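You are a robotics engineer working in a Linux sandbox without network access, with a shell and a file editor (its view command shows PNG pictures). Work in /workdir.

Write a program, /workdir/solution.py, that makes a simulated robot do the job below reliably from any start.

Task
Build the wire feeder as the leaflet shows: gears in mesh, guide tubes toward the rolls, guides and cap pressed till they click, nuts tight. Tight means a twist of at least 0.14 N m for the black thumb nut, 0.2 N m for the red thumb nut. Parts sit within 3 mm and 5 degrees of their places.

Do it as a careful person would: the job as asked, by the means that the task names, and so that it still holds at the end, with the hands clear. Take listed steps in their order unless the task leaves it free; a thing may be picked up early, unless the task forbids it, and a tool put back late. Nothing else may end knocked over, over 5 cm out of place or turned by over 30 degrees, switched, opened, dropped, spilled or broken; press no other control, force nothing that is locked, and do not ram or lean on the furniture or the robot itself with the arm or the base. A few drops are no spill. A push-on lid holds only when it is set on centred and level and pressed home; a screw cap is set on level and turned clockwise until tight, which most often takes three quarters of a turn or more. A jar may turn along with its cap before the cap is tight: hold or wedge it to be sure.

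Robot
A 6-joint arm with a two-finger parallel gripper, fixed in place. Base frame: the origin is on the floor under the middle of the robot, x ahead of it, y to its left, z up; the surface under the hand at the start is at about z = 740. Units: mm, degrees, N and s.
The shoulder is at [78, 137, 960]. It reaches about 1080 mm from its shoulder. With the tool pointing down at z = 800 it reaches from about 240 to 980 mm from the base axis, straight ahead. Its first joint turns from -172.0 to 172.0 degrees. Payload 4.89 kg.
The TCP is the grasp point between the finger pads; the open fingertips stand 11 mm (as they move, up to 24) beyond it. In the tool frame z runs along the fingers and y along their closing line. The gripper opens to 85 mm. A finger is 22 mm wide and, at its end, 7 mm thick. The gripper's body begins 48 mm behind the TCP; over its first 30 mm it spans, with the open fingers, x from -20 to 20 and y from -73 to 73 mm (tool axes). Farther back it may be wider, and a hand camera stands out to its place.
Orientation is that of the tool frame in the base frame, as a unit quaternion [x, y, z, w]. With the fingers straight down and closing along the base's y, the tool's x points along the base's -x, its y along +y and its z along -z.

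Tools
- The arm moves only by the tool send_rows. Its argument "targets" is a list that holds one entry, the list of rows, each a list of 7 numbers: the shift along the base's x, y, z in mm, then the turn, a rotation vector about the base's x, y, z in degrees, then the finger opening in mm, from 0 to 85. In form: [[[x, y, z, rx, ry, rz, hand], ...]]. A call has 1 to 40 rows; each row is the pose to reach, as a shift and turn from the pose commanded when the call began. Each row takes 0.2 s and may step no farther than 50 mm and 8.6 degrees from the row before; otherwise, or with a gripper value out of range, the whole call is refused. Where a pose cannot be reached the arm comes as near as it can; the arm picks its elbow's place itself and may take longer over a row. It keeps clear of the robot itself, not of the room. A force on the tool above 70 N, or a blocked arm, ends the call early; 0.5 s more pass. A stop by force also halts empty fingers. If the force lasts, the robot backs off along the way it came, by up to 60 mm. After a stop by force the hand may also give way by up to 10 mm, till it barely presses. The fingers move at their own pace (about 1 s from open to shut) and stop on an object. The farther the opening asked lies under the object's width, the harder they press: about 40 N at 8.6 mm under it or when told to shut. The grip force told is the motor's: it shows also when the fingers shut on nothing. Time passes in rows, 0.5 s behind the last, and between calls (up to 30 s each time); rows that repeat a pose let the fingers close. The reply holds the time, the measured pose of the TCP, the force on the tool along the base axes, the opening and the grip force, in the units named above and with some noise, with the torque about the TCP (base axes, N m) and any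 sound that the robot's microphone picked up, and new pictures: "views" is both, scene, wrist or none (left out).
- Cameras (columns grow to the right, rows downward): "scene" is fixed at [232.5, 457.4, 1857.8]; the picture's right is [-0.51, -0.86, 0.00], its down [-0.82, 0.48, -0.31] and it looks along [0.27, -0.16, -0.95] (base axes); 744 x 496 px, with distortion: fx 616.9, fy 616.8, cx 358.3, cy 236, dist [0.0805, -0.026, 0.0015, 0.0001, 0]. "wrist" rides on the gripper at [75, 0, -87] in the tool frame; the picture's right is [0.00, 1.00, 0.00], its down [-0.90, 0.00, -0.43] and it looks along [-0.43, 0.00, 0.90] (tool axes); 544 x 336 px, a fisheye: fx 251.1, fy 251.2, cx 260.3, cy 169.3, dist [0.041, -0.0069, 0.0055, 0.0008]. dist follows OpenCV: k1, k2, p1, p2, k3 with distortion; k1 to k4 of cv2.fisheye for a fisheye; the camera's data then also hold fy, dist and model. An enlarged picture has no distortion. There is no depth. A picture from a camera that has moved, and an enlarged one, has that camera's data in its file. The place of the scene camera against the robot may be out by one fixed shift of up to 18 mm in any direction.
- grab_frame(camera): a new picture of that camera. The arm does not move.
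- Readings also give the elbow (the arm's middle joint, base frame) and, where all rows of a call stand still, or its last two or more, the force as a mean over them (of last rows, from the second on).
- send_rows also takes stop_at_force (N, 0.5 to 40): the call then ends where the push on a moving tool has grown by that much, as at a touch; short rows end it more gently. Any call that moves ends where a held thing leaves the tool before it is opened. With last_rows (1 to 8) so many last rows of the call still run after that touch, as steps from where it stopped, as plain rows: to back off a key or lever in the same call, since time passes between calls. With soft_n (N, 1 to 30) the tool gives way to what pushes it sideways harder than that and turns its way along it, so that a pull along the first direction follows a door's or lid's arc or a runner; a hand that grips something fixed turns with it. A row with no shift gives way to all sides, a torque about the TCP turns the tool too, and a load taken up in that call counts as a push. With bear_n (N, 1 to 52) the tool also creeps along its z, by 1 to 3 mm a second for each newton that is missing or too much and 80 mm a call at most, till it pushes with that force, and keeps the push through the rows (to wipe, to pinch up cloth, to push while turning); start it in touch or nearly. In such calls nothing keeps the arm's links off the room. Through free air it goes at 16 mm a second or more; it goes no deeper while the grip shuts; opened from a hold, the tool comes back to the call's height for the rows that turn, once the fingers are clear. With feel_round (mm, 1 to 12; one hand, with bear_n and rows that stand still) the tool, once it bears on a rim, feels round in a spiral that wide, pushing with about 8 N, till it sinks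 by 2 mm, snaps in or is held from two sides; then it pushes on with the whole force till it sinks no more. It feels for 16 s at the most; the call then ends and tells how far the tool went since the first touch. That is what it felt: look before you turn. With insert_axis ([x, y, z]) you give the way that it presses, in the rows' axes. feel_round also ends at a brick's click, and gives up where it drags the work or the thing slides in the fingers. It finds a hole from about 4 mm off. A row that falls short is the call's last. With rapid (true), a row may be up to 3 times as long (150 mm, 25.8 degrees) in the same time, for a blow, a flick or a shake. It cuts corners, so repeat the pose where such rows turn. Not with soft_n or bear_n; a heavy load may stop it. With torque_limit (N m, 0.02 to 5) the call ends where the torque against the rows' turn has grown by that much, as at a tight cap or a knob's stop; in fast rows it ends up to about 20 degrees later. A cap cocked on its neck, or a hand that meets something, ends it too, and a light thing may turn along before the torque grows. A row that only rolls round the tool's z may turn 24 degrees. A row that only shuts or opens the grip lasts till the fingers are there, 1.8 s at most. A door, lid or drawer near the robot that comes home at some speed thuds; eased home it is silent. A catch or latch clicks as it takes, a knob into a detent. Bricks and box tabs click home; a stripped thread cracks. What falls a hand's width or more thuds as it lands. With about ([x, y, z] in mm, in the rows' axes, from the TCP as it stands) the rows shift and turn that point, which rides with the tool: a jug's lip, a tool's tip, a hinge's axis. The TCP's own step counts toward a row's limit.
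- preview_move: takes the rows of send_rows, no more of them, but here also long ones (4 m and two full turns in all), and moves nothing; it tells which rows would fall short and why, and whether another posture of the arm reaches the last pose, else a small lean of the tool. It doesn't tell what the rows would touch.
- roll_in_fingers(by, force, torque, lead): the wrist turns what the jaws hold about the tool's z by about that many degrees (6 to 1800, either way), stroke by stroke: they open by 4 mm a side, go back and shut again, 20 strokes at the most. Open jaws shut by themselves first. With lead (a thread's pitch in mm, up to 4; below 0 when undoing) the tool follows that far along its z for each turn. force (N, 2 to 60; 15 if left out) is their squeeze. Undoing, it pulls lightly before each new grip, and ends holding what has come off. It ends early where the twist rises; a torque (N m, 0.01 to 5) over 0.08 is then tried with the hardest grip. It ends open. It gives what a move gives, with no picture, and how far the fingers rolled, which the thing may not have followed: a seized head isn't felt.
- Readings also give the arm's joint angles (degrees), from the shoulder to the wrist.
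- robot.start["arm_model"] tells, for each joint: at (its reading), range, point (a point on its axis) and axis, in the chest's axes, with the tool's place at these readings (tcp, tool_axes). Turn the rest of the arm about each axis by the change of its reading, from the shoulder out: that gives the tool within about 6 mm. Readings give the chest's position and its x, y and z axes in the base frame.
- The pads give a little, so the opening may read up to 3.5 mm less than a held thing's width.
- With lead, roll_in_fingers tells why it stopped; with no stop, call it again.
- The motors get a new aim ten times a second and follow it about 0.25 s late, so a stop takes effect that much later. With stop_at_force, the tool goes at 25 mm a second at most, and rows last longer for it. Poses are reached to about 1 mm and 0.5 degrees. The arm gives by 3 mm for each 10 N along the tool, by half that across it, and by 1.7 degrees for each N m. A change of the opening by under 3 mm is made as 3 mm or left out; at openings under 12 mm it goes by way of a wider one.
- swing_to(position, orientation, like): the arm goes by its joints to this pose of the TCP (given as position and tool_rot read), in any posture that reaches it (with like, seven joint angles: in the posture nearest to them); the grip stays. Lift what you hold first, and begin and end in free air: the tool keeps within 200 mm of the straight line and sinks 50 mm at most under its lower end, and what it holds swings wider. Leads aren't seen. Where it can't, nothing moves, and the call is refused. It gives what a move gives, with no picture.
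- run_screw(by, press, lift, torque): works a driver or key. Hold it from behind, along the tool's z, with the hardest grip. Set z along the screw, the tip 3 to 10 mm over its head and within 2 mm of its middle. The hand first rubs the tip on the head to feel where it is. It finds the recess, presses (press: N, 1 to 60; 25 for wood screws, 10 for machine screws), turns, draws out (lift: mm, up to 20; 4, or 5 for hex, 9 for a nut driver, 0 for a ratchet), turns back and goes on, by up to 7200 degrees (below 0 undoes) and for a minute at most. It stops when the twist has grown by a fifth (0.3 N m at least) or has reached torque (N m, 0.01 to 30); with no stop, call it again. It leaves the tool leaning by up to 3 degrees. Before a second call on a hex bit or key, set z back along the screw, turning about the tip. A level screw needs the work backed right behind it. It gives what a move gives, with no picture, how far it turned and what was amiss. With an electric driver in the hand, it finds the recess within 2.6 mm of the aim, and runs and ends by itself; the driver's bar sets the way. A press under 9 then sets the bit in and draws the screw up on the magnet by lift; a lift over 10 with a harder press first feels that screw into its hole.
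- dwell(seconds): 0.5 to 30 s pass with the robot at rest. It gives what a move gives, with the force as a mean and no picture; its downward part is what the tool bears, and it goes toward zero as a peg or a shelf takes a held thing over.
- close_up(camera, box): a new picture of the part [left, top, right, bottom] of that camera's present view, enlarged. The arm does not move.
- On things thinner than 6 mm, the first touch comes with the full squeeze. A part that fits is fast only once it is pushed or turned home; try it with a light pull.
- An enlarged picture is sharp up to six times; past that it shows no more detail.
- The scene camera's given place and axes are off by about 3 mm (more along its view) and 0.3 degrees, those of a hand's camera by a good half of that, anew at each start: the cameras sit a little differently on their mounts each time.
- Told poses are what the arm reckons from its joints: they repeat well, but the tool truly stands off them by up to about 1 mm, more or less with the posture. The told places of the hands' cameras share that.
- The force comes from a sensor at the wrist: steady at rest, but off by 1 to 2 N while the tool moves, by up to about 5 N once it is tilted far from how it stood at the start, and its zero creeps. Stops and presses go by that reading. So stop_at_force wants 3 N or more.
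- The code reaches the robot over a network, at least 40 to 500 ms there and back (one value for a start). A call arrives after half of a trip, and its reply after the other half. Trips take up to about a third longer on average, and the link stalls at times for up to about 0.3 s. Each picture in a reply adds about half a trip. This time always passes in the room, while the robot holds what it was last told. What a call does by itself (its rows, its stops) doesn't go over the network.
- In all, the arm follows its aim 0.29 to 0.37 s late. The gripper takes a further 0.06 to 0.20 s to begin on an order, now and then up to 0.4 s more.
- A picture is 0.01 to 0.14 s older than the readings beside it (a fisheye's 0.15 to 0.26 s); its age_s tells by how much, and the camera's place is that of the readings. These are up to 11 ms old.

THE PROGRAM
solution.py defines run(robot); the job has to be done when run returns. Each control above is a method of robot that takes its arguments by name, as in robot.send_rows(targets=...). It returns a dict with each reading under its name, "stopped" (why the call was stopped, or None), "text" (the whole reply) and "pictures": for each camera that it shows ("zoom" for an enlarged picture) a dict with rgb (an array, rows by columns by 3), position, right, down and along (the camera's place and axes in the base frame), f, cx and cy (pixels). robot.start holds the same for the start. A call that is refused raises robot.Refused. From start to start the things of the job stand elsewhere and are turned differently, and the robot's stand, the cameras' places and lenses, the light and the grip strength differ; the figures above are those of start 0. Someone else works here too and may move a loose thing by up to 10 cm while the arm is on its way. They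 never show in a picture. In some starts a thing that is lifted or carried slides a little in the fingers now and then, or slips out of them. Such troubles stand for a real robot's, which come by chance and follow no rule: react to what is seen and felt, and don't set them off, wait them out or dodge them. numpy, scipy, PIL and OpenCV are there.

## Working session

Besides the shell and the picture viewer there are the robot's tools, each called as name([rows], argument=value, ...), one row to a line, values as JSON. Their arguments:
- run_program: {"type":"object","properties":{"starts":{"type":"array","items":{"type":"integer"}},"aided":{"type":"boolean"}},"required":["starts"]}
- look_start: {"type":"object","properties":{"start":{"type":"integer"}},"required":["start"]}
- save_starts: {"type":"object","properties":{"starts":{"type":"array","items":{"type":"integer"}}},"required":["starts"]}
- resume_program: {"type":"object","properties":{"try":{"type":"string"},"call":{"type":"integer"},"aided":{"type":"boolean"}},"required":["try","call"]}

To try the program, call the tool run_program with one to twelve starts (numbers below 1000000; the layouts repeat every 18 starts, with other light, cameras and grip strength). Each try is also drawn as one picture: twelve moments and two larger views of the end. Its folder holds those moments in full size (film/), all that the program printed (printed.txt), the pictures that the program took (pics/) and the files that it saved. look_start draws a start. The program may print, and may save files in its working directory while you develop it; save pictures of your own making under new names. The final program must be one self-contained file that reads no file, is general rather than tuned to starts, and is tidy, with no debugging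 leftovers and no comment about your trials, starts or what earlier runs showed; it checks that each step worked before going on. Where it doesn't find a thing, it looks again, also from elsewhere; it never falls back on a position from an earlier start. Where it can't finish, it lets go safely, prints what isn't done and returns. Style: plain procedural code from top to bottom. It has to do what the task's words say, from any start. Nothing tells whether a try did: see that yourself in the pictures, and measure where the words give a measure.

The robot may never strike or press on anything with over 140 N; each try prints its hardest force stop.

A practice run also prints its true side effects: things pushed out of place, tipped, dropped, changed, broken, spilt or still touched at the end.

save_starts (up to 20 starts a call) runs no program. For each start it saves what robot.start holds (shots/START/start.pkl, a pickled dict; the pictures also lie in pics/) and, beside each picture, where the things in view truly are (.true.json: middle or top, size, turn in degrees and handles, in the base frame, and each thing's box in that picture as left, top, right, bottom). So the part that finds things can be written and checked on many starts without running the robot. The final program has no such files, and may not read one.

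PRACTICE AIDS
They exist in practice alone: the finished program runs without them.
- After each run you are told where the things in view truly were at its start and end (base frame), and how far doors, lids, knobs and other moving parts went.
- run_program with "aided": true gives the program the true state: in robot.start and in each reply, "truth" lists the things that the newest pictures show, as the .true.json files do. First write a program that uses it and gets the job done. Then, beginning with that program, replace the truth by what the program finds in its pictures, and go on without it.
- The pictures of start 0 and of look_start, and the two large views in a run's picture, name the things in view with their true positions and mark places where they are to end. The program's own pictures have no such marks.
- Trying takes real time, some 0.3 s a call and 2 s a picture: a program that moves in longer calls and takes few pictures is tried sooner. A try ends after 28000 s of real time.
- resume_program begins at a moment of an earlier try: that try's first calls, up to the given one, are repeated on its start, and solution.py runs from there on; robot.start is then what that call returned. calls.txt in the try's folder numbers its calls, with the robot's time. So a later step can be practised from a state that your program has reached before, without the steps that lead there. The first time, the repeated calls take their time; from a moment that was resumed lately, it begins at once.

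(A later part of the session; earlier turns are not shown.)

```bash
cd /workdir && cat src/b_fit.py src/c_arm.py
```

```text
# ---------------------------------------------------------------- fitting shapes to pictures

def project(shot, points):
    """Pixels of points that are given in the camera's frame."""
    return shot['f'] * points[..., :2] / np.maximum(points[..., 2:3], 1.0) + shot['centre']


def sample(image, pixels):
    pixels = pixels.astype(np.float32)
    return cv2.remap(image, pixels[..., 0], pixels[..., 1], cv2.INTER_LINEAR, borderMode=cv2.BORDER_REPLICATE)


def inside(shot, pixels, margin=3):
    return ((pixels > margin) & (pixels < np.array(shot['rgb'].shape[1::-1]) - margin)).all(-1)


def tones(rgb):
    """The picture on a scale on which dark and bright edges compare, whatever the exposure."""
    image = np.sqrt(rgb.astype(np.float32) + 4)
    return cv2.GaussianBlur(image / np.median(image), (0, 0), 0.9)


def edges_in_view(shot, shape, pose, screens=()):
    """Visible edge points in the shape's frame, with their pixels and their unit normals in the picture."""
    to_camera = inverse(shot['camera']) @ pose
    solids = [planes @ pose for planes in (*shot['screens'], *screens)]
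    edges = visible_edges(shape, inverse(to_camera)[:3, 3], solids)
    pixels = project(shot, apply(to_camera, edges[:, :3]))
    along = project(shot, apply(to_camera, edges[:, :3] + edges[:, 3:])) - pixels
    size = np.hypot(*along.T) + 1e-9
    keep = inside(shot, pixels) & (size > 0.3 * shot['f'] / max(length(to_camera[:3, 3]), 1))
    return edges[keep, :3], pixels[keep], (along[:, ::-1] * [1, -1] / size[:, None])[keep]


def nearest_edges(shot, pixels, normals, reach):
    """For each pixel: how far along its normal, within reach, the picture has an edge, and how clear it is."""
    steps = np.arange(-np.ceil(reach) - 1.5, np.ceil(reach) + 2, 0.5)
    line = pixels[:, None] + steps[:, None] * normals[:, None]
    profile = sum(sample(shot['tones'], line + k * (normals[:, ::-1] * [1, -1])[:, None]) for k in (-2, 0, 2)) / 3
    slope = np.linalg.norm(profile[:, 2:] - profile[:, :-2], axis=2)
    steps = steps[2:-2]
    before, middle, after = slope[:, :-2], slope[:, 1:-1], slope[:, 2:]
    peaks = np.sqrt(middle) * (middle >= before) * (middle >= after) * np.exp(-0.5 * (steps / reach) ** 2)
    best = np.arange(len(pixels)), peaks.argmax(1)
    bend = np.minimum(before[best] - 2 * middle[best] + after[best], -1e-9)
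    offsets = steps[best[1]] + 0.25 * np.clip((before[best] - after[best]) / bend, -2, 2)
    return offsets, np.clip((middle[best] - 0.008) / 0.03, 0, 1) * (peaks[best] > 0)


def adjust(shots, shape, locate, spread, reaches, screens=()):
    """Least squares over edge points, with reaches in mm.

    locate(shot, x) gives the camera's and the shape's pose; spread is the prior of each entry of x (0: fixed).
    Returns x and the share of the edge points that lie on an edge of the picture.
    """
    spread = np.array(spread, float)
    free = np.flatnonzero(spread)
    x = np.zeros(len(spread))
    share = 0.0
    for reach in reaches:
        matrix, vector = np.diag(spread[free] ** -2), -x[free] / spread[free] ** 2
        support = []
        for shot in shots:
            camera, pose = locate(shot, x)
            points, pixels, normals = edges_in_view({**shot, 'camera': camera}, shape, pose, screens)
            if len(points) < 8:
                continue
            scale = shot['f'] / np.median(apply(inverse(camera) @ pose, points)[:, 2])
            window = max(reach * scale, 1.5)
            offsets, clear = nearest_edges(shot, pixels, normals, window)
            slopes = []
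            for k in free:
                camera, pose = locate(shot, x + 0.01 * np.eye(len(x))[k])
                slopes.append(((project(shot, apply(inverse(camera) @ pose, points)) - pixels) * normals).sum(1) * 100)
            slopes = np.array(slopes).T
            weights = clear / (1 + (offsets / (0.4 * window)) ** 2) / (0.4 * scale) ** 2
            matrix += slopes.T @ (slopes * weights[:, None])
            vector += slopes.T @ (offsets * weights)
            support.append(clear * (np.abs(offsets) < max(0.35 * scale, 1.0)))
        if not support:
            return x, 0.0
        x[free] += np.linalg.solve(matrix, vector)
        share = float(np.concatenate(support).mean())
    return x, share


FINE = (1.5, 1.5, 1.0, 1.0, 0.7, 0.5, 0.5, 0.5)


def fit(shots, shape, pose, spread, reaches=FINE, screens=(), axes=np.eye(4), about=(0, 0, 0)):
    """Refines a pose. spread: how far it may shift along and turn about the given axes, round its point about."""
    pivot = axes.copy()
    pivot[:3, 3] = apply(pose, about)
    rest = inverse(pivot) @ pose

    def locate(shot, x):
        return shot['camera'], pivot @ nudged(np.eye(4), x) @ rest

    x, share = adjust(shots, shape, locate, spread, reaches, screens)
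    return locate(shots[0], x)[1], share


def agreement(shot, shape, pose):
    """The share of the shape's edge points that lie on an edge of the picture."""
    return fit([shot], shape, pose, [0.01, 0, 0, 0, 0, 0], (0.7,))[1]


def edge_maps(shot, cell):
    """How clearly the picture, shrunk to cells of that many pixels, has an edge in each of twelve directions."""
    image = cv2.resize(shot['tones'], None, fx=1 / cell, fy=1 / cell, interpolation=cv2.INTER_AREA)
    dx, dy = cv2.Scharr(image, -1, 1, 0) / 16, cv2.Scharr(image, -1, 0, 1) / 16
    maps = []
    for angle in np.arange(12) * np.pi / 12:
        across = np.linalg.norm(dx * np.cos(angle) + dy * np.sin(angle), axis=2)
        along = np.linalg.norm(dy * np.cos(angle) - dx * np.sin(angle), axis=2)
        clear = np.maximum(across - 1.5 * along, 0).astype(np.float32)
        maps.append(np.pad(cv2.GaussianBlur(clear / (clear + 0.06), (0, 0), 0.7), 1))
    return np.array(maps)


def matches(shot, shape, poses, offsets, step, screens=()):
    """How well the picture's edges bear out each of the poses at each of the offsets, which lie about step mm apart."""
    to_camera = inverse(shot['camera'])
    cell = max(1.0, 0.6 * step * shot['f'] / apply(to_camera, poses[0][:3, 3])[2])
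    maps = edge_maps(shot, cell)
    moves = (offsets @ to_camera[:3, :3].T).astype(np.float32)
    scores = np.zeros((len(poses), len(offsets)), np.float32)
    for pose, row in zip(poses, scores):
        points, _, normals = edges_in_view(shot, shape, pose, screens)
        if len(points) < 12:
            continue
        cells = (project(shot, apply(to_camera @ pose, points).astype(np.float32)[:, None] + moves) + 0.5) / cell + 1
        cells = np.clip(cells, 0, np.array(maps.shape[:0:-1]) - 1).astype(int)
        direction = np.round(np.arctan2(normals[:, 1], normals[:, 0]) * 12 / np.pi).astype(int) % 12
        row[:] = maps[direction[:, None], cells[..., 1], cells[..., 0]].sum(0) / (len(points) + 10)
    return scores


def search(shot, shape, poses, offsets, step, screens=()):
    """The best of the poses at the best of the offsets."""
    pose, offset = divmod(matches(shot, shape, poses, offsets, step, screens).argmax(), len(offsets))
    return shift(*offsets[offset]) @ poses[pose]


def grid(span, step, first=(1, 0, 0), second=(0, 1, 0)):
    """Offsets in the plane of two directions, up to span from the middle."""
    marks = np.arange(-span, span + step / 2, step)
    pairs = np.array([(a, b) for a in marks for b in marks if np.hypot(a, b) <= span + step / 2])
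    return pairs @ np.array([first, second], float)


def spun(pose, angles, about=(0, 0, 0)):
    """The pose turned by each of the angles round the upright through its point about."""
    pivot = shift(*apply(pose, about))
    return [pivot @ turn(z=angle) @ inverse(pivot) @ pose for angle in angles]


# ---------------------------------------------------------------- the arm and what it must keep clear of

def read_arm(model, chest):
    """The lengths of the arm, from its model."""
    points, across = np.array(model['point']) + chest, np.array(model['axis'][1])

    def offset(a, b):
        return length(np.cross(a - b, across))

    tcp = np.array(model['tcp']) + chest
    rig.shoulder = points[0]
    rig.upper_arm, rig.forearm = offset(points[1], points[3]), offset(points[3], points[4])
    rig.side_step = float((points[5] - points[0]) @ across)
    rig.wrist_step = abs((points[6] - points[5]) @ model['axis'][5])
    rig.hand_length = abs((tcp - points[5]) @ model['axis'][6])


def posture(tool):
    """For a tool pose: the reach that is left, the roll of the last joint, and balls that fill the links."""
    axis = tool[:3, 2]
    wrist = tool[:3, 3] - rig.hand_length * axis - rig.shoulder
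    base = np.radians(heading(wrist)) - np.arcsin(min(1, rig.side_step / np.hypot(*wrist[:2])))
    across, up = np.array([-np.sin(base), np.cos(base), 0]), np.array([0, 0, 1.0])
    back = np.cross(across, axis)
    back /= length(back)
    end = wrist + rig.wrist_step * back - rig.side_step * across
    span = length(end)
    roll = np.degrees(np.arctan2(np.cross(back, tool[:3, 0]) @ axis, back @ tool[:3, 0]))
    along = (span ** 2 + rig.upper_arm ** 2 - rig.forearm ** 2) / (2 * span)
    elbow = (along * end + np.sqrt(max(rig.upper_arm ** 2 - along ** 2, 0)) * np.cross(end, across)) / span
    centres = [wrist + 70 * axis, wrist + 10 * axis, wrist - 25 * axis, wrist + rig.wrist_step * back,
               end + 0.5 * rig.side_step * across, end + 1.15 * rig.side_step * across, end - 15 * across]
    centres += [end + k * (elbow - end) for k in np.linspace(0.1, 1, 7)]
    balls = np.c_[np.array(centres) + rig.shoulder, [48] + [60] * 6 + [52] * 6 + [75]]
    folded = min(span - 260, np.hypot(*wrist[:2]) - 240)
    return min(rig.upper_arm + rig.forearm - span, folded), roll, np.degrees(base), balls


def reachable(tool, spare=8.0, roll_limit=168.0):
    reach, roll, _, _ = posture(tool)
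    return reach > spare and abs(roll) < roll_limit


def fingertip(gap):
    """How far the fingertips stand beyond the TCP at this opening."""
    return 24.5 - 57.15 + np.sqrt(57.15 ** 2 - (gap / 2 - 5.2) ** 2)


def lattice(xs, ys, zs, radius):
    return np.array([(x, y, z, radius) for x in xs for y in ys for z in zs])


@cache
def hand_balls(gap):
    """Balls that cover the hand, in the tool frame."""
    tip, half = fingertip(gap), gap / 2
    finger = np.vstack([
        lattice(np.linspace(-10, 10, 6), half + np.array([1, 6]), tip - np.array([1, 5, 10, 16, 23, 30]), 1),
        lattice((-6, 0, 6), [half + 11.5], tip - np.array([8, 14, 20, 27, 34]), 1.5),
        lattice((-7, 7), half + np.array([8, 22]), [tip - 46], 8),
        lattice((-10, 10), [half / 2 + 10], [tip / 2 - 50], 10),
        lattice([0], [half / 2 + 40], [tip - 64], 12),
        lattice([0], [half / 4 + 50], [tip - 80], 13)])
    body = np.vstack([lattice([0], (-17, 17), (-68, -88), 25), lattice([0], [0], (-122, -150), 45),
                      [(81, 0, -99, 24), (55, 0, -113, 14), (-42, 0, -94, 21), (-42, 0, -112, 21)]])
    return np.vstack([finger, finger * [1, -1, 1, 1], body])


def hand_screens(gap):
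    """The fingers as solids that hide things from the hand camera, in the tool frame."""
    tip, half = fingertip(gap), gap / 2
    parts = []
    for side in (-1, 1):
        parts += [prism(oblong(22, 7, 0, side * (half + 3.5)), tip - 38, tip, show=''),
                  prism(oblong(16, 7, 0, side * (half + 10)), tip - 38, tip - 6, show=''),
                  prism(oblong(30, 60, 0, side * (half + 30)), tip - 80, tip - 36, show='')]
    return joined(*parts)


def block(pose, x, y, width, depth, bottom, top, rounding=0.0):
    """An obstacle: an upright block in the pose's frame, whose corners are rounded by that radius."""
    middle = pose @ shift(x, y, (bottom + top) / 2)
    return inverse(middle), np.array([width / 2 - rounding, depth / 2 - rounding, (top - bottom) / 2, rounding])


def post(pose, x, y, radius, bottom, top):
    return block(pose, x, y, 2 * radius, 2 * radius, bottom, top, radius)


def clearance(balls, obstacles):
    """The least distance between the balls and the obstacles; below zero where they overlap."""
    if not obstacles:
        return np.inf
    frames, sizes = np.array([o[0] for o in obstacles]), np.array([o[1] for o in obstacles])[:, None]
    local = np.abs(balls[:, :3] @ frames[:, :3, :3].transpose(0, 2, 1) + frames[:, None, :3, 3]) - sizes[..., :3]
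    flat = np.linalg.norm(local[..., :2].clip(0), axis=2) + local[..., :2].max(2).clip(None, 0) - sizes[..., 3]
    gaps = np.hypot(flat.clip(0), local[..., 2].clip(0)) + np.maximum(flat, local[..., 2]).clip(None, 0)
    return float((gaps - balls[:, 3]).min())


def carried(pose, balls):
    return np.c_[apply(pose, balls[:, :3]), balls[:, 3]]


def part_blocks(kind, pose):
    if kind == 'arm':
        return [block(pose, 0, 6, 30, 48, 0, 21.5), post(pose, 0, -33, 13, 10, 26.5),
                block(pose, 0, -27, 18, 27, 21, 25.5)]
    if 'guide' in kind:
        tube = block(pose, 0, 0, 22, 5.5, 21, 27) if kind == 'centre guide' else block(pose, 17, 0, 22, 5.5, 21, 27)
        return [block(pose, 0, 0, 12, 18, 0, 44), tube]
    if kind == 'gear':
        return [post(pose, 0, 0, 22, 0, 8), block(pose, 0, 0, 15, 15, 8, 20)]
    if kind == 'pinion':
        return [post(pose, 0, 0, 14, 0, 8), post(pose, 0, 0, 8, 8, 19.5)]
    radius, height = {'cap': (9, 15), 'roll': (18.5, 12)}.get(kind, (13, 16))
    return [post(pose, 0, 0, radius, 0, height)]


def part_balls(kind):
    return np.c_[SHAPES[kind]['edges'][::6, :3], np.ones(len(SHAPES[kind]['edges'][::6]))]


def leaflet_blocks(pose):
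    return [block(pose @ turn(x=LEAFLET_SLOPE), 0, 154, 426, 312, -30, 2), block(pose, 0, 120, 426, 150, 0, 80)]


def obstacles(without=None):
    """The walls, the feeder with all that is on it, the leaflet and the loose parts."""
    found = []
    if rig.plate is not None:
        found += [block(rig.bench, -LEFT_WALL - 500, 0, 1000, 4000, -900, 1500)]
        found += [block(rig.bench, 0, BACK_WALL + 500, 4000, 1000, -900, 1500)]
        found += [block(rig.plate, 0, 0, 200, 155, -PLATE_HEIGHT, 0), block(rig.plate, 123, 35, 48, 46, -PLATE_HEIGHT, -5)]
        found += [post(rig.plate, *at, 4.5, 0, POST_HEIGHT) for at in (DRIVE, *SHAFTS, *STUDS)]
        found += [post(rig.plate, x, y + PIN_BEHIND_STUD, 3, 0, 11) for x, y in STUDS]
    if rig.leaflet is not None:
        found += leaflet_blocks(rig.leaflet)
    for part in rig.loose + rig.fitted:
        if part is not without:
            found += part_blocks(part.kind, part.pose)
    return found


def room(tool, balls, things):
    """How far the arm, with these balls round its hand, stays from the things and the table."""
    balls = np.vstack([carried(tool, balls), posture(tool)[3]])
    return min(clearance(balls, things), float((balls[:, 2] - balls[:, 3]).min() - rig.table) + 2.0)


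# ---------------------------------------------------------------- moving

GIVE = 0.3  # mm by which the arm yields for each newton along the tool


def note(reply):
    """Takes over the readings of a reply."""
    rig.reply = reply
    rig.tool = shift(*reply['position'])
    rig.tool[:3, :3] = Rotation.from_quat(reply['tool_rot']).as_matrix()
    rig.gap = reply['finger_gap']
    rig.clicks += any(line.startswith('heard') and ('snap' in line or 'click' in line) for line in reply['text'].splitlines())
    return reply


def send(poses, openings=None, **options):
    """One call through the poses. rig.aim follows the commanded pose, which the rows count from."""
    openings = openings or [rig.opening] * len(poses)
    rows = [[*(pose[:3, 3] - rig.aim[:3, 3]), *rotvec(pose @ inverse(rig.aim)), opening]
            for pose, opening in zip(poses, openings)]
    reply = note(rig.robot.send_rows(targets=[[[float(value) for value in row] for row in rows]], **options))
    aim, rig.opening = poses[-1], openings[-1]
    if reply['stopped'] and 'torque_limit' in options:
        aim = rig.tool
    elif reply['stopped']:
        path = [nudged(a, k * difference(b, a)) for a, b in zip([rig.aim] + poses, poses) for k in np.linspace(0, 1, 21)]
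        aim = min(path, key=lambda pose: length(difference(rig.tool, pose)))
    if 'bear_n' in options:
        aim = aim @ shift(z=(inverse(aim) @ rig.tool)[2, 3] + GIVE * pushing())
    miss = difference(rig.tool, aim)
    if 'feel_round' in options:
        aim = nudged(aim, miss * [1, 1, 0, 0, 0, 0])
    elif length(reply['contact_force']) < 2.5 and (length(miss[:3]) > 2 or length(miss[3:]) > 1):
        aim = rig.tool
    elif length(reply['contact_force']) < 2.5 and length(rows[-1][:3]) > 1:
        aim = shift(*0.4 * miss[:3]) @ aim
    rig.aim = aim.copy()
    return reply


def pushing():
    """The force with which the tool pushes along its fingers."""
    return -float(rig.tool[:3, 2] @ rig.reply['contact_force'])


def lean_and_spin(tool):
    """An orientation as a lean from straight down and a spin that the last joint can follow without a jump."""
    axis = np.cross([0, 0, -1], tool[:3, 2])
    lean = axis / max(length(axis), 1e-9) * angle_between([0, 0, -1], tool[:3, 2])
    spin = rotvec(turn(*-lean) @ tool @ inverse(DOWN))[2]
    _, roll, base, _ = posture(tool)
    return np.r_[lean[:2], base - roll + wrap(spin - base + roll)]


def between(start, end, step=40.0, angle=7.5):
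    """Poses on the straight way from start (left out) to end."""
    a, b = (np.r_[pose[:3, 3], lean_and_spin(pose)] for pose in (start, end))
    count = int(max(1, np.ceil(length(b[:3] - a[:3]) / step), np.ceil(length(b[3:] - a[3:]) / angle)))
    stops = [a + (b - a) * k / count for k in range(1, count + 1)]
    return [shift(*s[:3]) @ turn(s[3], s[4], 0) @ turn(z=s[5]) @ DOWN for s in stops]


def follow(poses, **options):
    """Moves through the poses; returns the reply of the call that came last."""
    for first in range(0, len(poses), 20):
        reply = send(poses[first:first + 20], **options)
        if reply['stopped']:
            break
    return reply


def glide(goal, step=40.0, rest=1, **options):
    return follow(between(rig.aim, goal, step) + [goal] * rest, **options)


def set_opening(opening):
    rig.opening = float(np.clip(opening, 0, 85))
    return send([rig.aim] * 2)


def drawn_in(pose, height):
    """The pose raised to the height, and drawn toward the shoulder as far as the reach requires."""
    pose = shift(z=max(0, height - pose[2, 3])) @ pose
    inward = (rig.shoulder - pose[:3, 3]) * [1, 1, 0]
    for _ in range(20):
        if posture(pose)[0] > 10 or length(inward) < 500:
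            break
        pose = shift(*(10 * inward / length(inward))) @ pose
    return pose


def moving_balls():
    """The hand and what it holds, in the tool frame."""
    balls = hand_balls(max(rig.gap, rig.opening))
    return balls if rig.held is None else np.vstack([balls, carried(rig.held.grip, part_balls(rig.held.kind))])


def route(start, goal):
    """The corners of a clear way from start to goal, or None."""
    balls, things = moving_balls(), obstacles()
    ends = [(pose[:3, 3], room(pose, balls, things)) for pose in (start, goal)]

    def clear(pose):
        needed = min([14.0] + [own - 1 + 0.15 * length(pose[:3, 3] - at) for at, own in ends])
        return reachable(pose, 3, 173) and room(pose, balls, things) > needed

    ways = [[goal]]
    for height in rig.table + np.array([60, 90, 130, 170, 220, 280, 350]):
        up, down = drawn_in(start, height), drawn_in(goal, height)
        ways.append([up, down, goal])
        for back in (80, 200):
            middle = between(up, down, step=20)
            ways.append([up, drawn_in(shift(x=-back) @ middle[len(middle) // 2], height), down, goal])
            ways.append([up, shift(x=-back) @ up, shift(x=-back) @ down, down, goal])
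    for way in sorted(ways, key=lambda way: sum(length((b - a)[:3, 3]) for a, b in zip([start] + way, way))):
        if all(clear(pose) for a, b in zip([start] + way, way) for pose in between(a, b, 12, 6)):
            return way
    return None


def travel(goal):
    """Goes to the pose by a clear way; tells whether it got there."""
    way = route(rig.aim, goal)
    if way is None:
        return False
    poses = [pose for a, b in zip([rig.aim] + way, way) for pose in between(a, b)]
    if not follow(poses + [goal] * 2)['stopped'] and 2 < length((rig.tool - goal)[:3, 3]) < 20:
        glide(goal, stop_at_force=8)
    return not rig.reply['stopped'] and length((rig.tool - goal)[:3, 3]) < 4


# ---------------------------------------------------------------- taking pictures

def camera_pose(picture):
    pose = shift(*picture['position'])
    pose[:3, :3] = Rotation.from_matrix(np.array([picture['right'], picture['down'], picture['along']]).T).as_matrix()
    return pose


def fisheye(points):
    """Pixels in the hand camera's plain view of points in its frame."""
    lens, aside = rig.lens, np.hypot(points[:, 0], points[:, 1]) + 1e-9
    angle = np.arctan2(aside, points[:, 2])
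    angle = angle * (1 + sum(k * angle ** (2 * n + 2) for n, k in enumerate(lens['dist'])))
    return points[:, :2] * (angle / aside)[:, None] * [lens['f'], lens['fy']] + [lens['cx'], lens['cy']]


def snapshot(target, radius):
    """An enlarged picture of all within radius of the target point."""
    middle = apply(inverse(rig.tool @ rig.mount @ rig.mount_error), target)
    right = np.cross([0, 1, 0], middle)
    down = np.cross(middle, right)
    around = [middle + side * radius * axis / length(axis) for axis in (right, down) for side in (-1, 1)]
    pixels = fisheye(np.array(around))
    limit = np.array(rig.lens['rgb'].shape[1::-1])
    box = np.r_[np.clip(pixels.min(0), 0, limit - 40), np.clip(pixels.max(0), 40, limit)]
    picture = rig.robot.close_up(camera='wrist', box=[int(round(value)) for value in box])['pictures']['zoom']
    told = shift(*-rig.camera_offset) @ camera_pose(picture)
    tool = told @ inverse(rig.mount)
    return {'rgb': picture['rgb'], 'tones': tones(picture['rgb']), 'f': float(picture['f']),
            'centre': np.array([picture['cx'], picture['cy']], np.float32), 'told': told, 'tool': tool, 'read': rig.tool,
            'camera': told @ rig.mount_error, 'screens': moved(hand_screens(rig.gap), tool)['solids'],
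            'target': np.array(target), 'radius': radius}


def wake(robot):
    rig.robot, rig.clicks = robot, 0
    note(robot.start)
    read_arm(robot.start['arm_model'], np.array(robot.start['chest position']))
    rig.aim, rig.opening = rig.tool.copy(), 85.0
    rig.lens = robot.start['pictures']['wrist']
    rig.mount, rig.mount_error, rig.camera_offset = inverse(rig.tool) @ camera_pose(rig.lens), np.eye(4), np.zeros(3)
    rig.table, rig.plate, rig.leaflet, rig.held = TABLE, None, None, None
    rig.loose, rig.fitted, rig.dropped, rig.surveys, rig.far_shots, rig.misses = [], [], set(), 0, [], []
```

```bash
cd /workdir && cat src/d_look.py src/e_survey.py
```

```text
# ---------------------------------------------------------------- looking round

def viewpoints(target, distance, ahead=10.0):
    """Clear tool poses that show the target from that distance, seen that many degrees ahead; the best first."""
    bearing = heading(target - rig.shoulder)
    camera = rig.mount[:3, 3] + distance * np.array([-np.sin(np.radians(ahead)), 0, np.cos(np.radians(ahead))])
    balls, things, spin_now = moving_balls(), obstacles(), lean_and_spin(rig.aim)[2]
    options = [(abs(lean) + 0.1 * abs(bearing + spin - spin_now) + 0.05 * abs(spin), lean, spin)
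               for lean in (0, 10, 20, 30, 40, -15, -30) for spin in range(-150, 151, 30)]
    for _, lean, spin in sorted(options):
        pose = shift(*target) @ turn(z=bearing) @ turn(y=-lean) @ turn(z=spin) @ DOWN @ shift(*-camera)
        if reachable(pose, 15) and room(pose, balls, things) > 15:
            yield pose


def view(target, distance, radius, ahead=10.0, skip=0):
    """Moves the camera over the target and takes a picture; None where there is no way."""
    for number, pose in enumerate(viewpoints(np.array(target, float), distance, ahead)):
        if number >= skip and travel(pose):
            return snapshot(target, radius)
    return None


def plan_view(shot, origin, half_width, half_depth, scale=1.0):
    """The picture as seen from above on the plane of origin: colours, what is in view, and the points."""
    xs, ys = (np.arange(-half, half, 1 / scale) for half in (half_width, half_depth))
    points = apply(origin, np.stack([*np.meshgrid(xs, ys), np.zeros((len(ys), len(xs)))], -1))
    pixels = project(shot, apply(inverse(shot['camera']), points))
    return sample(shot['rgb'], pixels).astype(np.float32), inside(shot, pixels, 2), points


def blobs(mask, least, most):
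    count, labels, stats, _ = cv2.connectedComponentsWithStats(mask.astype(np.uint8))
    return [labels == k for k in range(1, count) if least <= stats[k, cv2.CC_STAT_AREA] <= most]


def plate_in(shot, target):
    """The plate's pose, from its two outer blue sockets, or None."""
    image, seen, points = plan_view(shot, shift(*target), 300, 400)
    blue = seen & (image[..., 2] > 1.5 * image[..., 0] + 8) & (image[..., 2] > 1.2 * image[..., 1])
    spots = [points[blob].mean(0) for blob in blobs(blue, 100, 450)]
    best, best_share = None, 0.6
    for a in spots:
        for b in spots:
            if abs(length(b - a) - 2 * SOCKETS[2][0]) < 8:
                pose = shift(*(a + b) / 2) @ turn(z=heading(b - a)) @ shift(y=-SOCKETS[1][1])
                pose, share = fit([shot], PLATE, pose, [5, 5, 10, 0, 0, 3], (4, 4, 3, 2, 1.5))
                if share > best_share:
                    best, best_share = pose, share
    return best


def find_feeder():
    for x, y in [(x, y) for x in (660, 500, 800) for y in (200, -120, -450)]:
        target = np.array([x, y, TABLE + PLATE_HEIGHT])
        shot = view(target, 410, 230)
        rig.plate = None if shot is None else plate_in(shot, target)
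        if rig.plate is not None:
            rig.table, rig.bench = rig.plate[2, 3] - PLATE_HEIGHT, rig.plate.copy()
            rig.far_shots.append(shot)
            return True
    return False


def find_leaflet():
    """Finds the leaflet that stands behind the feeder, so that the arm can keep clear of it."""
    foot = rig.plate @ shift(0, 200, -PLATE_HEIGHT)
    offsets = np.array([(x, y, 0) for x in range(-220, 221, 4) for y in range(-80, 81, 4)]) @ foot[:3, :3].T
    for aside in (0, 100, -100):
        shot = view(apply(foot, [aside, -10, 30]), 480, 300, ahead=22)
        if shot is not None:
            pose = search(shot, LEAFLET, spun(foot, range(-24, 25, 2)), offsets, 4)
            pose, share = fit([shot], LEAFLET, pose, [8, 8, 0, 0, 0, 3], (6, 6, 4, 3, 3, 2, 2))
            if share > 0.5:
                rig.leaflet = pose
                rig.far_shots.append(shot)
                return True
    return False


def align_readings(shots):
    """Splits the camera's told place, against the tool's, into its mount and an offset that is fixed in the room."""
    matrix = np.vstack([np.c_[np.eye(3), shot['read'][:3, :3]] for shot in shots])
    gaps = np.concatenate([(shot['told'] - shot['read'])[:3, 3] for shot in shots])
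    rig.camera_offset, place = np.split(np.linalg.lstsq(matrix, gaps, rcond=None)[0], 2)
    turns = [(inverse(shot['read']) @ shot['told'])[:3, :3] for shot in shots]
    rig.mount = shift(*place) @ turn(*Rotation.from_matrix(turns).mean().as_rotvec(degrees=True))
    for shot in shots:
        shot['told'] = shift(*-rig.camera_offset) @ shot['told']


def calibrate():
    """Finds how the hand camera truly sits, and the plate, from views of the plate from all sides."""
    middle = apply(rig.plate, [0, -10, 0])
    spin_now = heading(middle - rig.shoulder) - 10
    views = [(-140, 0, 130), (-90, 0, 70), (-45, -22, 110), (0, 0, 70), (45, 22, 110), (90, 0, 70), (140, 0, 130)]
    shots = []
    for spin, lean, height in views:
        pose = shift(*middle) @ turn(z=spin_now + spin) @ turn(y=lean) @ shift(35, 0, height) @ DOWN
        if reachable(pose) and room(pose, moving_balls(), obstacles()) > 15 and travel(pose):
            shots.append(snapshot(middle, 100))
    if len(shots) < 4:
        return False
    align_readings(shots + rig.far_shots)

    def locate(shot, x):
        return shot['told'] @ nudged(np.eye(4), x[:6]), nudged(rig.plate, x[6:])

    spread = [2, 2, 3, 0.3, 0.3, 0.3, 5, 5, 3, 0.1, 0.1, 2]
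    x, share = adjust(shots + rig.far_shots, PLATE, locate, spread, (6, 6, 5, 4, 3, 2, 2) + FINE)
    rig.mount_error, rig.plate = nudged(np.eye(4), x[:6]), nudged(rig.plate, x[6:])
    rig.table, rig.bench = rig.plate[2, 3] - PLATE_HEIGHT, rig.plate.copy()
    return share > 0.6


# ---------------------------------------------------------------- finding the loose parts

DARK = ['pinion', 'black nut', 'roll']


def middle_of(part):
    return apply(part.pose, MIDDLES[part.kind])


def resting(kind, pose, point=None):
    """The pose, brought down on the table; with a point, so that the part's middle lies over it."""
    lowest = min(apply(pose, SHAPES[kind]['edges'][:, :3])[:, 2].min(), pose[2, 3])
    aside = (0, 0) if point is None else (point - apply(pose, MIDDLES[kind]))[:2]
    return shift(*aside, rig.table - lowest) @ pose


def on_table(part):
    return part.pose[2, 3] < resting(part.kind, part.pose)[2, 3] + 5


def is_tilted(pose):
    return np.abs(pose[2, :3]).max() < 0.99


def stance(tilt, side):
    """The orientation of a part that is tilted from upright toward one of its sides."""
    return turn(y=tilt) @ turn(z=-side)


def attitudes(kind):
    """The ways in which a part may lie, the usual ones first: the orientations to try, and the match they need."""
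    period = PERIODS[kind] or 1
    upright = [turn(z=yaw) for yaw in np.arange(0, period, 4.5)]
    lying = [turn(z=yaw) @ turn(x=side) for yaw in range(0, 360, 6) for side in (90, -90)]
    ways = [(lying, 0), (upright, 0)] if 'guide' in kind else [(upright, 0)]
    if kind in rig.dropped:
        for tilt, sides in list(STANCES[kind].items())[1:]:
            yaws = np.arange(0, period if tilt == 180 else 360, 6)
            ways += [([turn(z=yaw) @ stance(tilt, side) for yaw in yaws], 0.72) for side in sides if side < period]
    return ways


def refit(shot, kind, pose, span=0.0):
    """Refines the pose of a part that rests on a level face; also gives the share of its edges that are confirmed."""
    spins = PERIODS[kind] or abs(pose[2, 2]) < 0.99
    if span:
        poses = spun(pose, (0, -2.5, 2.5, -5, 5) if spins else (0,), MIDDLES[kind])
        pose = search(shot, SHAPES[kind], poses, grid(span, 0.7), 0.7)
    return fit([shot], SHAPES[kind], pose, [2, 2, 0, 0, 0, 4 if spins else 0], FINE[1:], about=MIDDLES[kind])


def best_twin(shot, kind, pose, benefit=0.0):
    """The pose, which has the benefit of doubt, or one that looks much the same, as the telling details decide."""
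    details, twins = TWINS.get(kind, ([], [np.eye(4)]))
    poses = [refit(shot, kind, resting(kind, pose @ twin))[0] for twin in twins]
    scores = [sum(agreement(shot, detail, pose) for detail in details) for pose in poses]
    return poses[np.argmax(np.add(scores, benefit * np.eye(len(poses))[0]))]


def has_hue(shot, kind, pose):
    """Whether the picture has the colour of that kind of part where the pose puts it."""
    def hue(colours):
        red, green, blue = np.log(colours.reshape(-1, 3) + 8.0).T
        return np.median([red - green, blue - green], 1)

    points = 0.8 * SHAPES[kind]['edges'][:, :3] + 0.2 * np.array(MIDDLES[kind])
    own = hue(sample(shot['rgb'], project(shot, apply(inverse(shot['camera']) @ pose, points))[None]))
    usual = HUES.get(kind, (0.03, -0.03))
    return length(own - hue(shot['rgb'][::4, ::4]) - usual) < 0.2 + 0.35 * length(usual)


def recognise(shot, kind, point):
    """The part of that kind that best explains the picture round the point."""
    best = None
    for orientations, least in attitudes(kind):
        poses = [resting(kind, orientation, point) for orientation in orientations]
        pose = search(shot, SHAPES[kind], poses, grid(13.5, 1.5), 1.5)
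        pose, share = refit(shot, kind, pose, 2.8)
        if kind in TWINS and share > 0.4 and not is_tilted(pose):
            pose, share = refit(shot, kind, best_twin(shot, kind, pose))
        share *= 1 if has_hue(shot, kind, pose) else 0.4
        if best is None or share > max(best.share + 0.08, least):
            best = SimpleNamespace(kind=kind, pose=pose, share=share, close=shot['radius'] < 120)
        if best.share > 0.9:
            break
    return best


def table_in_view(shot, points, margin):
    """Which of the points lie over the table and in plain view, by that margin in mm."""
    x, y, _ = apply(inverse(rig.bench), points).T
    local = apply(inverse(shot['camera']), points)
    screens = shot['screens'] + moved(BODY, rig.plate)['solids'] + moved(LEAFLET, rig.leaflet)['solids']
    seen = (np.abs(x) < 600) & (y > -312) & (y < 440)
    seen &= inside(shot, project(shot, local), 2 + margin * shot['f'] / local[:, 2:].clip(50))
    eye = shot['camera'][:3, 3]
    behind = eye + (points - eye) * (rig.table + 1 - eye[2]) / (points[:, 2:] - eye[2])
    seen[seen] = unhidden(behind[seen], eye, screens, margin + 3)
    return seen


def apart(a, b):
    return length((a - b)[:2])


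def stands_clear(point, parts, distance=24):
    """Whether the point is neither near the middle of one of the parts nor in its body."""
    bodies = [one for part in parts for one in part_blocks(part.kind, part.pose)]
    return all(apart(point, middle_of(part)) > distance for part in parts) and clearance(np.r_[point, 4][None], bodies) > 0


def table_top(shot):
    """The picture as seen from above, at the height of the loose parts: colours, what is table, and the points."""
    image, _, points = plan_view(shot, shift(*shot['target'][:2], rig.table + 12), *[1.4 * shot['radius']] * 2)
    return image, table_in_view(shot, points.reshape(-1, 3), 0).reshape(image.shape[:2]), points


def patches(image, seen, points):
    """Each patch on the table that has the tint of a part: the kinds that it may be, and its middle."""
    image = np.where(seen[..., None], image, np.median(image[seen], 0))
    ground = cv2.medianBlur(image.astype(np.uint8), 111)
    red, green, blue = np.log((cv2.GaussianBlur(image, (0, 0), 1) + 8) / (ground + 8.0)).transpose(2, 0, 1)
    tint = np.dstack([green, red - green, blue - green])
    found = []
    for kinds, *ranges in TINTS:
        low, high = np.transpose(ranges)
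        mask = (seen & (tint > low).all(2) & (tint < high).all(2)).astype(np.uint8)
        mask = cv2.morphologyEx(cv2.morphologyEx(mask, cv2.MORPH_OPEN, np.ones((3, 3))), cv2.MORPH_CLOSE, np.ones((7, 7)))
        found += [(kinds, points[blob].mean(0)) for blob in blobs(mask, 50 if kinds == ['roll'] else 130, 6000)]
    return found


def outlines(image, seen, points):
    """The middle of each thing on the table that has sharp edges, which a shadow has not."""
    level = np.log(image + 8)
    detail = np.abs(cv2.GaussianBlur(level, (0, 0), 1.2) - cv2.GaussianBlur(level, (0, 0), 3)).max(2)
    mask = (detail > 0.035) * cv2.erode(seen.astype(np.uint8), np.ones((11, 11)))
    return [points[blob].mean(0) for blob in blobs(cv2.morphologyEx(mask, cv2.MORPH_CLOSE, np.ones((9, 9))), 200, 6000)]


def parts_in(shot, known, expected):
    """The parts on the table, apart from the known ones. From afar, a thing that matches no shape well counts too."""
    top = table_top(shot)
    if top[1].sum() < 1000:
        return []
    needed = [seat.kind for seat in rig.steps]
    found, tried = [], []
    places = [(DARK if part.kind in DARK else [part.kind], middle_of(part)) for part in expected]
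    for kinds, point in places + patches(*top):
        for kind in [kind for kind in kinds if kind in needed]:
            if stands_clear(point, known + [other for other in found if other.share > 0.8]):
                if all(kind != other or apart(point, place) > 4 for other, place in tried):
                    found.append(recognise(shot, kind, point))
                    tried.append((kind, point))
    best = []
    for part in sorted(found, key=lambda part: -part.share - 0.2 * (part.kind == 'arm')):
        if part.share > 0.55 and stands_clear(middle_of(part), known + best):
            best.append(part)
    missing = [] if any(part.kind == needed[0] for part in rig.loose + best) else needed[:1]
    for point in outlines(*top):
        if stands_clear(point, known + best, 32) and table_in_view(shot, point[None], 10)[0]:
            kinds = [kind for kind in DARK if kind in needed] + missing or needed[-1:]
            part = max((recognise(shot, kind, point) for kind in dict.fromkeys(kinds)), key=lambda part: part.share)
            if (part.share > 0.55 or not part.close) and stands_clear(middle_of(part), known + best):
                best.append(part)
    return best


def notice(shot):
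    """Brings the list of loose parts up to date with a picture."""
    def well_seen(part):
        point = middle_of(part)
        return apart(point, shot['target']) < 1.4 * shot['radius'] - 25 and table_in_view(shot, point[None], 18)[0]

    known = [part for part in rig.loose if part.close and well_seen(part) and refit(shot, part.kind, part.pose, 2.8)[1] > 0.6]
    expected = [part for part in rig.loose if well_seen(part)]
    rig.loose = known + [part for part in rig.loose if not well_seen(part)]
    for part in parts_in(shot, known, expected):
        others = [other for other in rig.loose if stands_clear(middle_of(other), [part])]
        if well_seen(part) or len(others) == len(rig.loose):
            rig.loose = others + [part]


def survey(wanted=None):
    """Looks over the whole table, or till a part of the wanted kind is known; from other sides each time."""
    rig.surveys += 1
    for x, y in ((0, -170), (-380, -170), (-380, 150), (0, 150), (380, 150), (380, -170)):
        shot = view(apply(rig.bench, [x, y, -50]), 400, 230, skip=(rig.surveys - 1) % 3 * 2)
        if shot is not None:
            notice(shot)
        if any(part.kind == wanted and part.share > 0.55 for part in rig.loose):
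            return


def screens():
    """The solids that may hide a part on the feeder: the plate, the parts fitted to it and the part in the hand."""
    shapes = [moved(SHAPES[part.kind], part.pose) for part in rig.fitted]
    if rig.held is not None:
        shapes.append(moved(SHAPES[rig.held.kind], rig.tool @ rig.held.grip))
    return joined(moved(prism(oblong(200, 155), -PLATE_HEIGHT, -1.5, show=''), rig.plate), *shapes)['solids']


def all_orientations(kind):
    """Orientations of a part, about 15 degrees apart."""
    return [turn(z=yaw) @ stance(tilt, side) for tilt in range(0, 181, 15) for side in range(0, PERIODS[kind] or 1, 15)
            for yaw in np.linspace(0, 360, int(24 * np.sin(np.radians(tilt))) + 1, endpoint=False)]


def views_round(point):
    """Three pictures of the point, from sides that lie far apart."""
    poses, shots = list(viewpoints(point, 200, 22))[:24], []
    while poses and len(shots) < 3:
        poses.sort(key=lambda pose: -min([length((pose @ rig.mount - shot['camera'])[:3, 3]) for shot in shots] + [999]))
        if travel(poses.pop(0)):
            shots.append(snapshot(point, 55))
    return shots


def any_pose(shots, kind, point):
    """The part of that kind that best explains the pictures round the point, however it leans; or None."""
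    things, hidden_by = obstacles(), screens()
    floor = PLATE_HEIGHT * (point[2] > rig.plate[2, 3])
    poses = [shift(z=floor) @ resting(kind, orientation, point) for orientation in all_orientations(kind)]
    offsets = np.vstack([grid(12, 3) + [0, 0, height] for height in range(0, 31, 3)])
    scores = sum(matches(shot, SHAPES[kind], poses, offsets, 3) for shot in shots)
    found = []
    for k in np.argsort(-scores.max(1))[:60]:
        pose = shift(*offsets[scores[k].argmax()]) @ poses[k]
        pose, share = fit(shots, SHAPES[kind], pose, [3, 3, 3, 8, 8, 8], (4, 3, 3, 2, 2) + FINE, hidden_by, about=MIDDLES[kind])
        if clearance(carried(pose, part_balls(kind)), things) > -5 and has_hue(shots[0], kind, pose):
            found.append(SimpleNamespace(kind=kind, pose=pose, share=share, close=True))
    return max(found, key=lambda part: part.share, default=None)


def study(kind, point):
    """Lists a fallen part of that kind, if one lies round the point."""
    rig.opening = 85.0
    shots = views_round(point)
    part = any_pose(shots, kind, point) if len(shots) > 1 else None
    if part is not None and part.share > 0.55:
        rig.loose.append(part)


def watch_feeder():
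    """Takes the picture against which a part that falls on the feeder will stand out."""
    rig.opening = 85.0
    rig.watched = view(rig.plate[:3, 3], 280, 135)


def search_feeder(kind):
    """Looks for a fallen part where the feeder differs most from its last picture."""
    rig.opening = 85.0
    if rig.watched is None or not travel(rig.watched['read']):
        return
    shots = rig.watched, snapshot(rig.watched['target'], rig.watched['radius'])
    (old, seen, points), (new, _, _) = (plan_view(shot, rig.plate @ shift(z=15), 104, 82) for shot in shots)
    change = np.log(cv2.GaussianBlur(new + 8, (0, 0), 1) / cv2.GaussianBlur(old + 8, (0, 0), 1))
    change = seen * np.abs(change - np.median(change, (0, 1))).max(2).clip(0, 0.5)
    spots = blobs(cv2.morphologyEx((change > 0.15).astype(np.uint8), cv2.MORPH_CLOSE, np.ones((5, 5))), 100, 9000)
    if spots:
        spot = max(spots, key=lambda spot: change[spot].sum())
        study(kind, np.average(points[spot], 0, change[spot] ** 2))


def inspect(part, skip=0):
    """Looks closely at where the part was last seen, and lists afresh what lies there."""
    point, wanted = middle_of(part), rig.steps[0].kind
    shot = view(point, 210, 80, skip=skip) if on_table(part) else None
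    if shot is not None:
        notice(shot)
    rig.loose = [other for other in rig.loose if other is not part]
    if not on_table(part):
        search_feeder(part.kind)
    elif wanted in rig.dropped and shot is not None and all(other.kind != wanted for other in rig.loose):
        for spot in outlines(*table_top(shot)):
            if apart(spot, point) < 30 and stands_clear(spot, rig.loose):
                study(wanted, spot)


def look_round(point):
    """Looks over the table round the point."""
    for skip in (0, 3):
        shot = view([point[0], point[1], rig.table + 10], 330, 170, skip=skip)
        if shot is not None:
            notice(shot)


def locate(kind):
    """A loose part of that kind that a close look has shown, or None."""
    last_survey = rig.surveys + 3
    for attempt in range(24):
        listed = [part for part in rig.loose if part.kind == kind and part.share > 0.55]
        doubtful = [part for part in rig.loose if not part.close and (part.share < 0.7 or {kind, part.kind} <= {*DARK})]
        if listed:
            part = min(listed, key=lambda part: (on_table(part), not part.close, part.share < 0.7,
                                                 apart(middle_of(part), rig.tool[:3, 3])))
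            if part.close:
                return part
            inspect(part, skip=attempt % 3)
            if stands_clear(middle_of(part), [other for other in rig.loose if other.close]):
                look_round(middle_of(part))
        elif doubtful:
            inspect(min(doubtful, key=lambda part: part.share), skip=attempt % 3)
        elif rig.surveys < last_survey:
            survey(kind)
    return None
```

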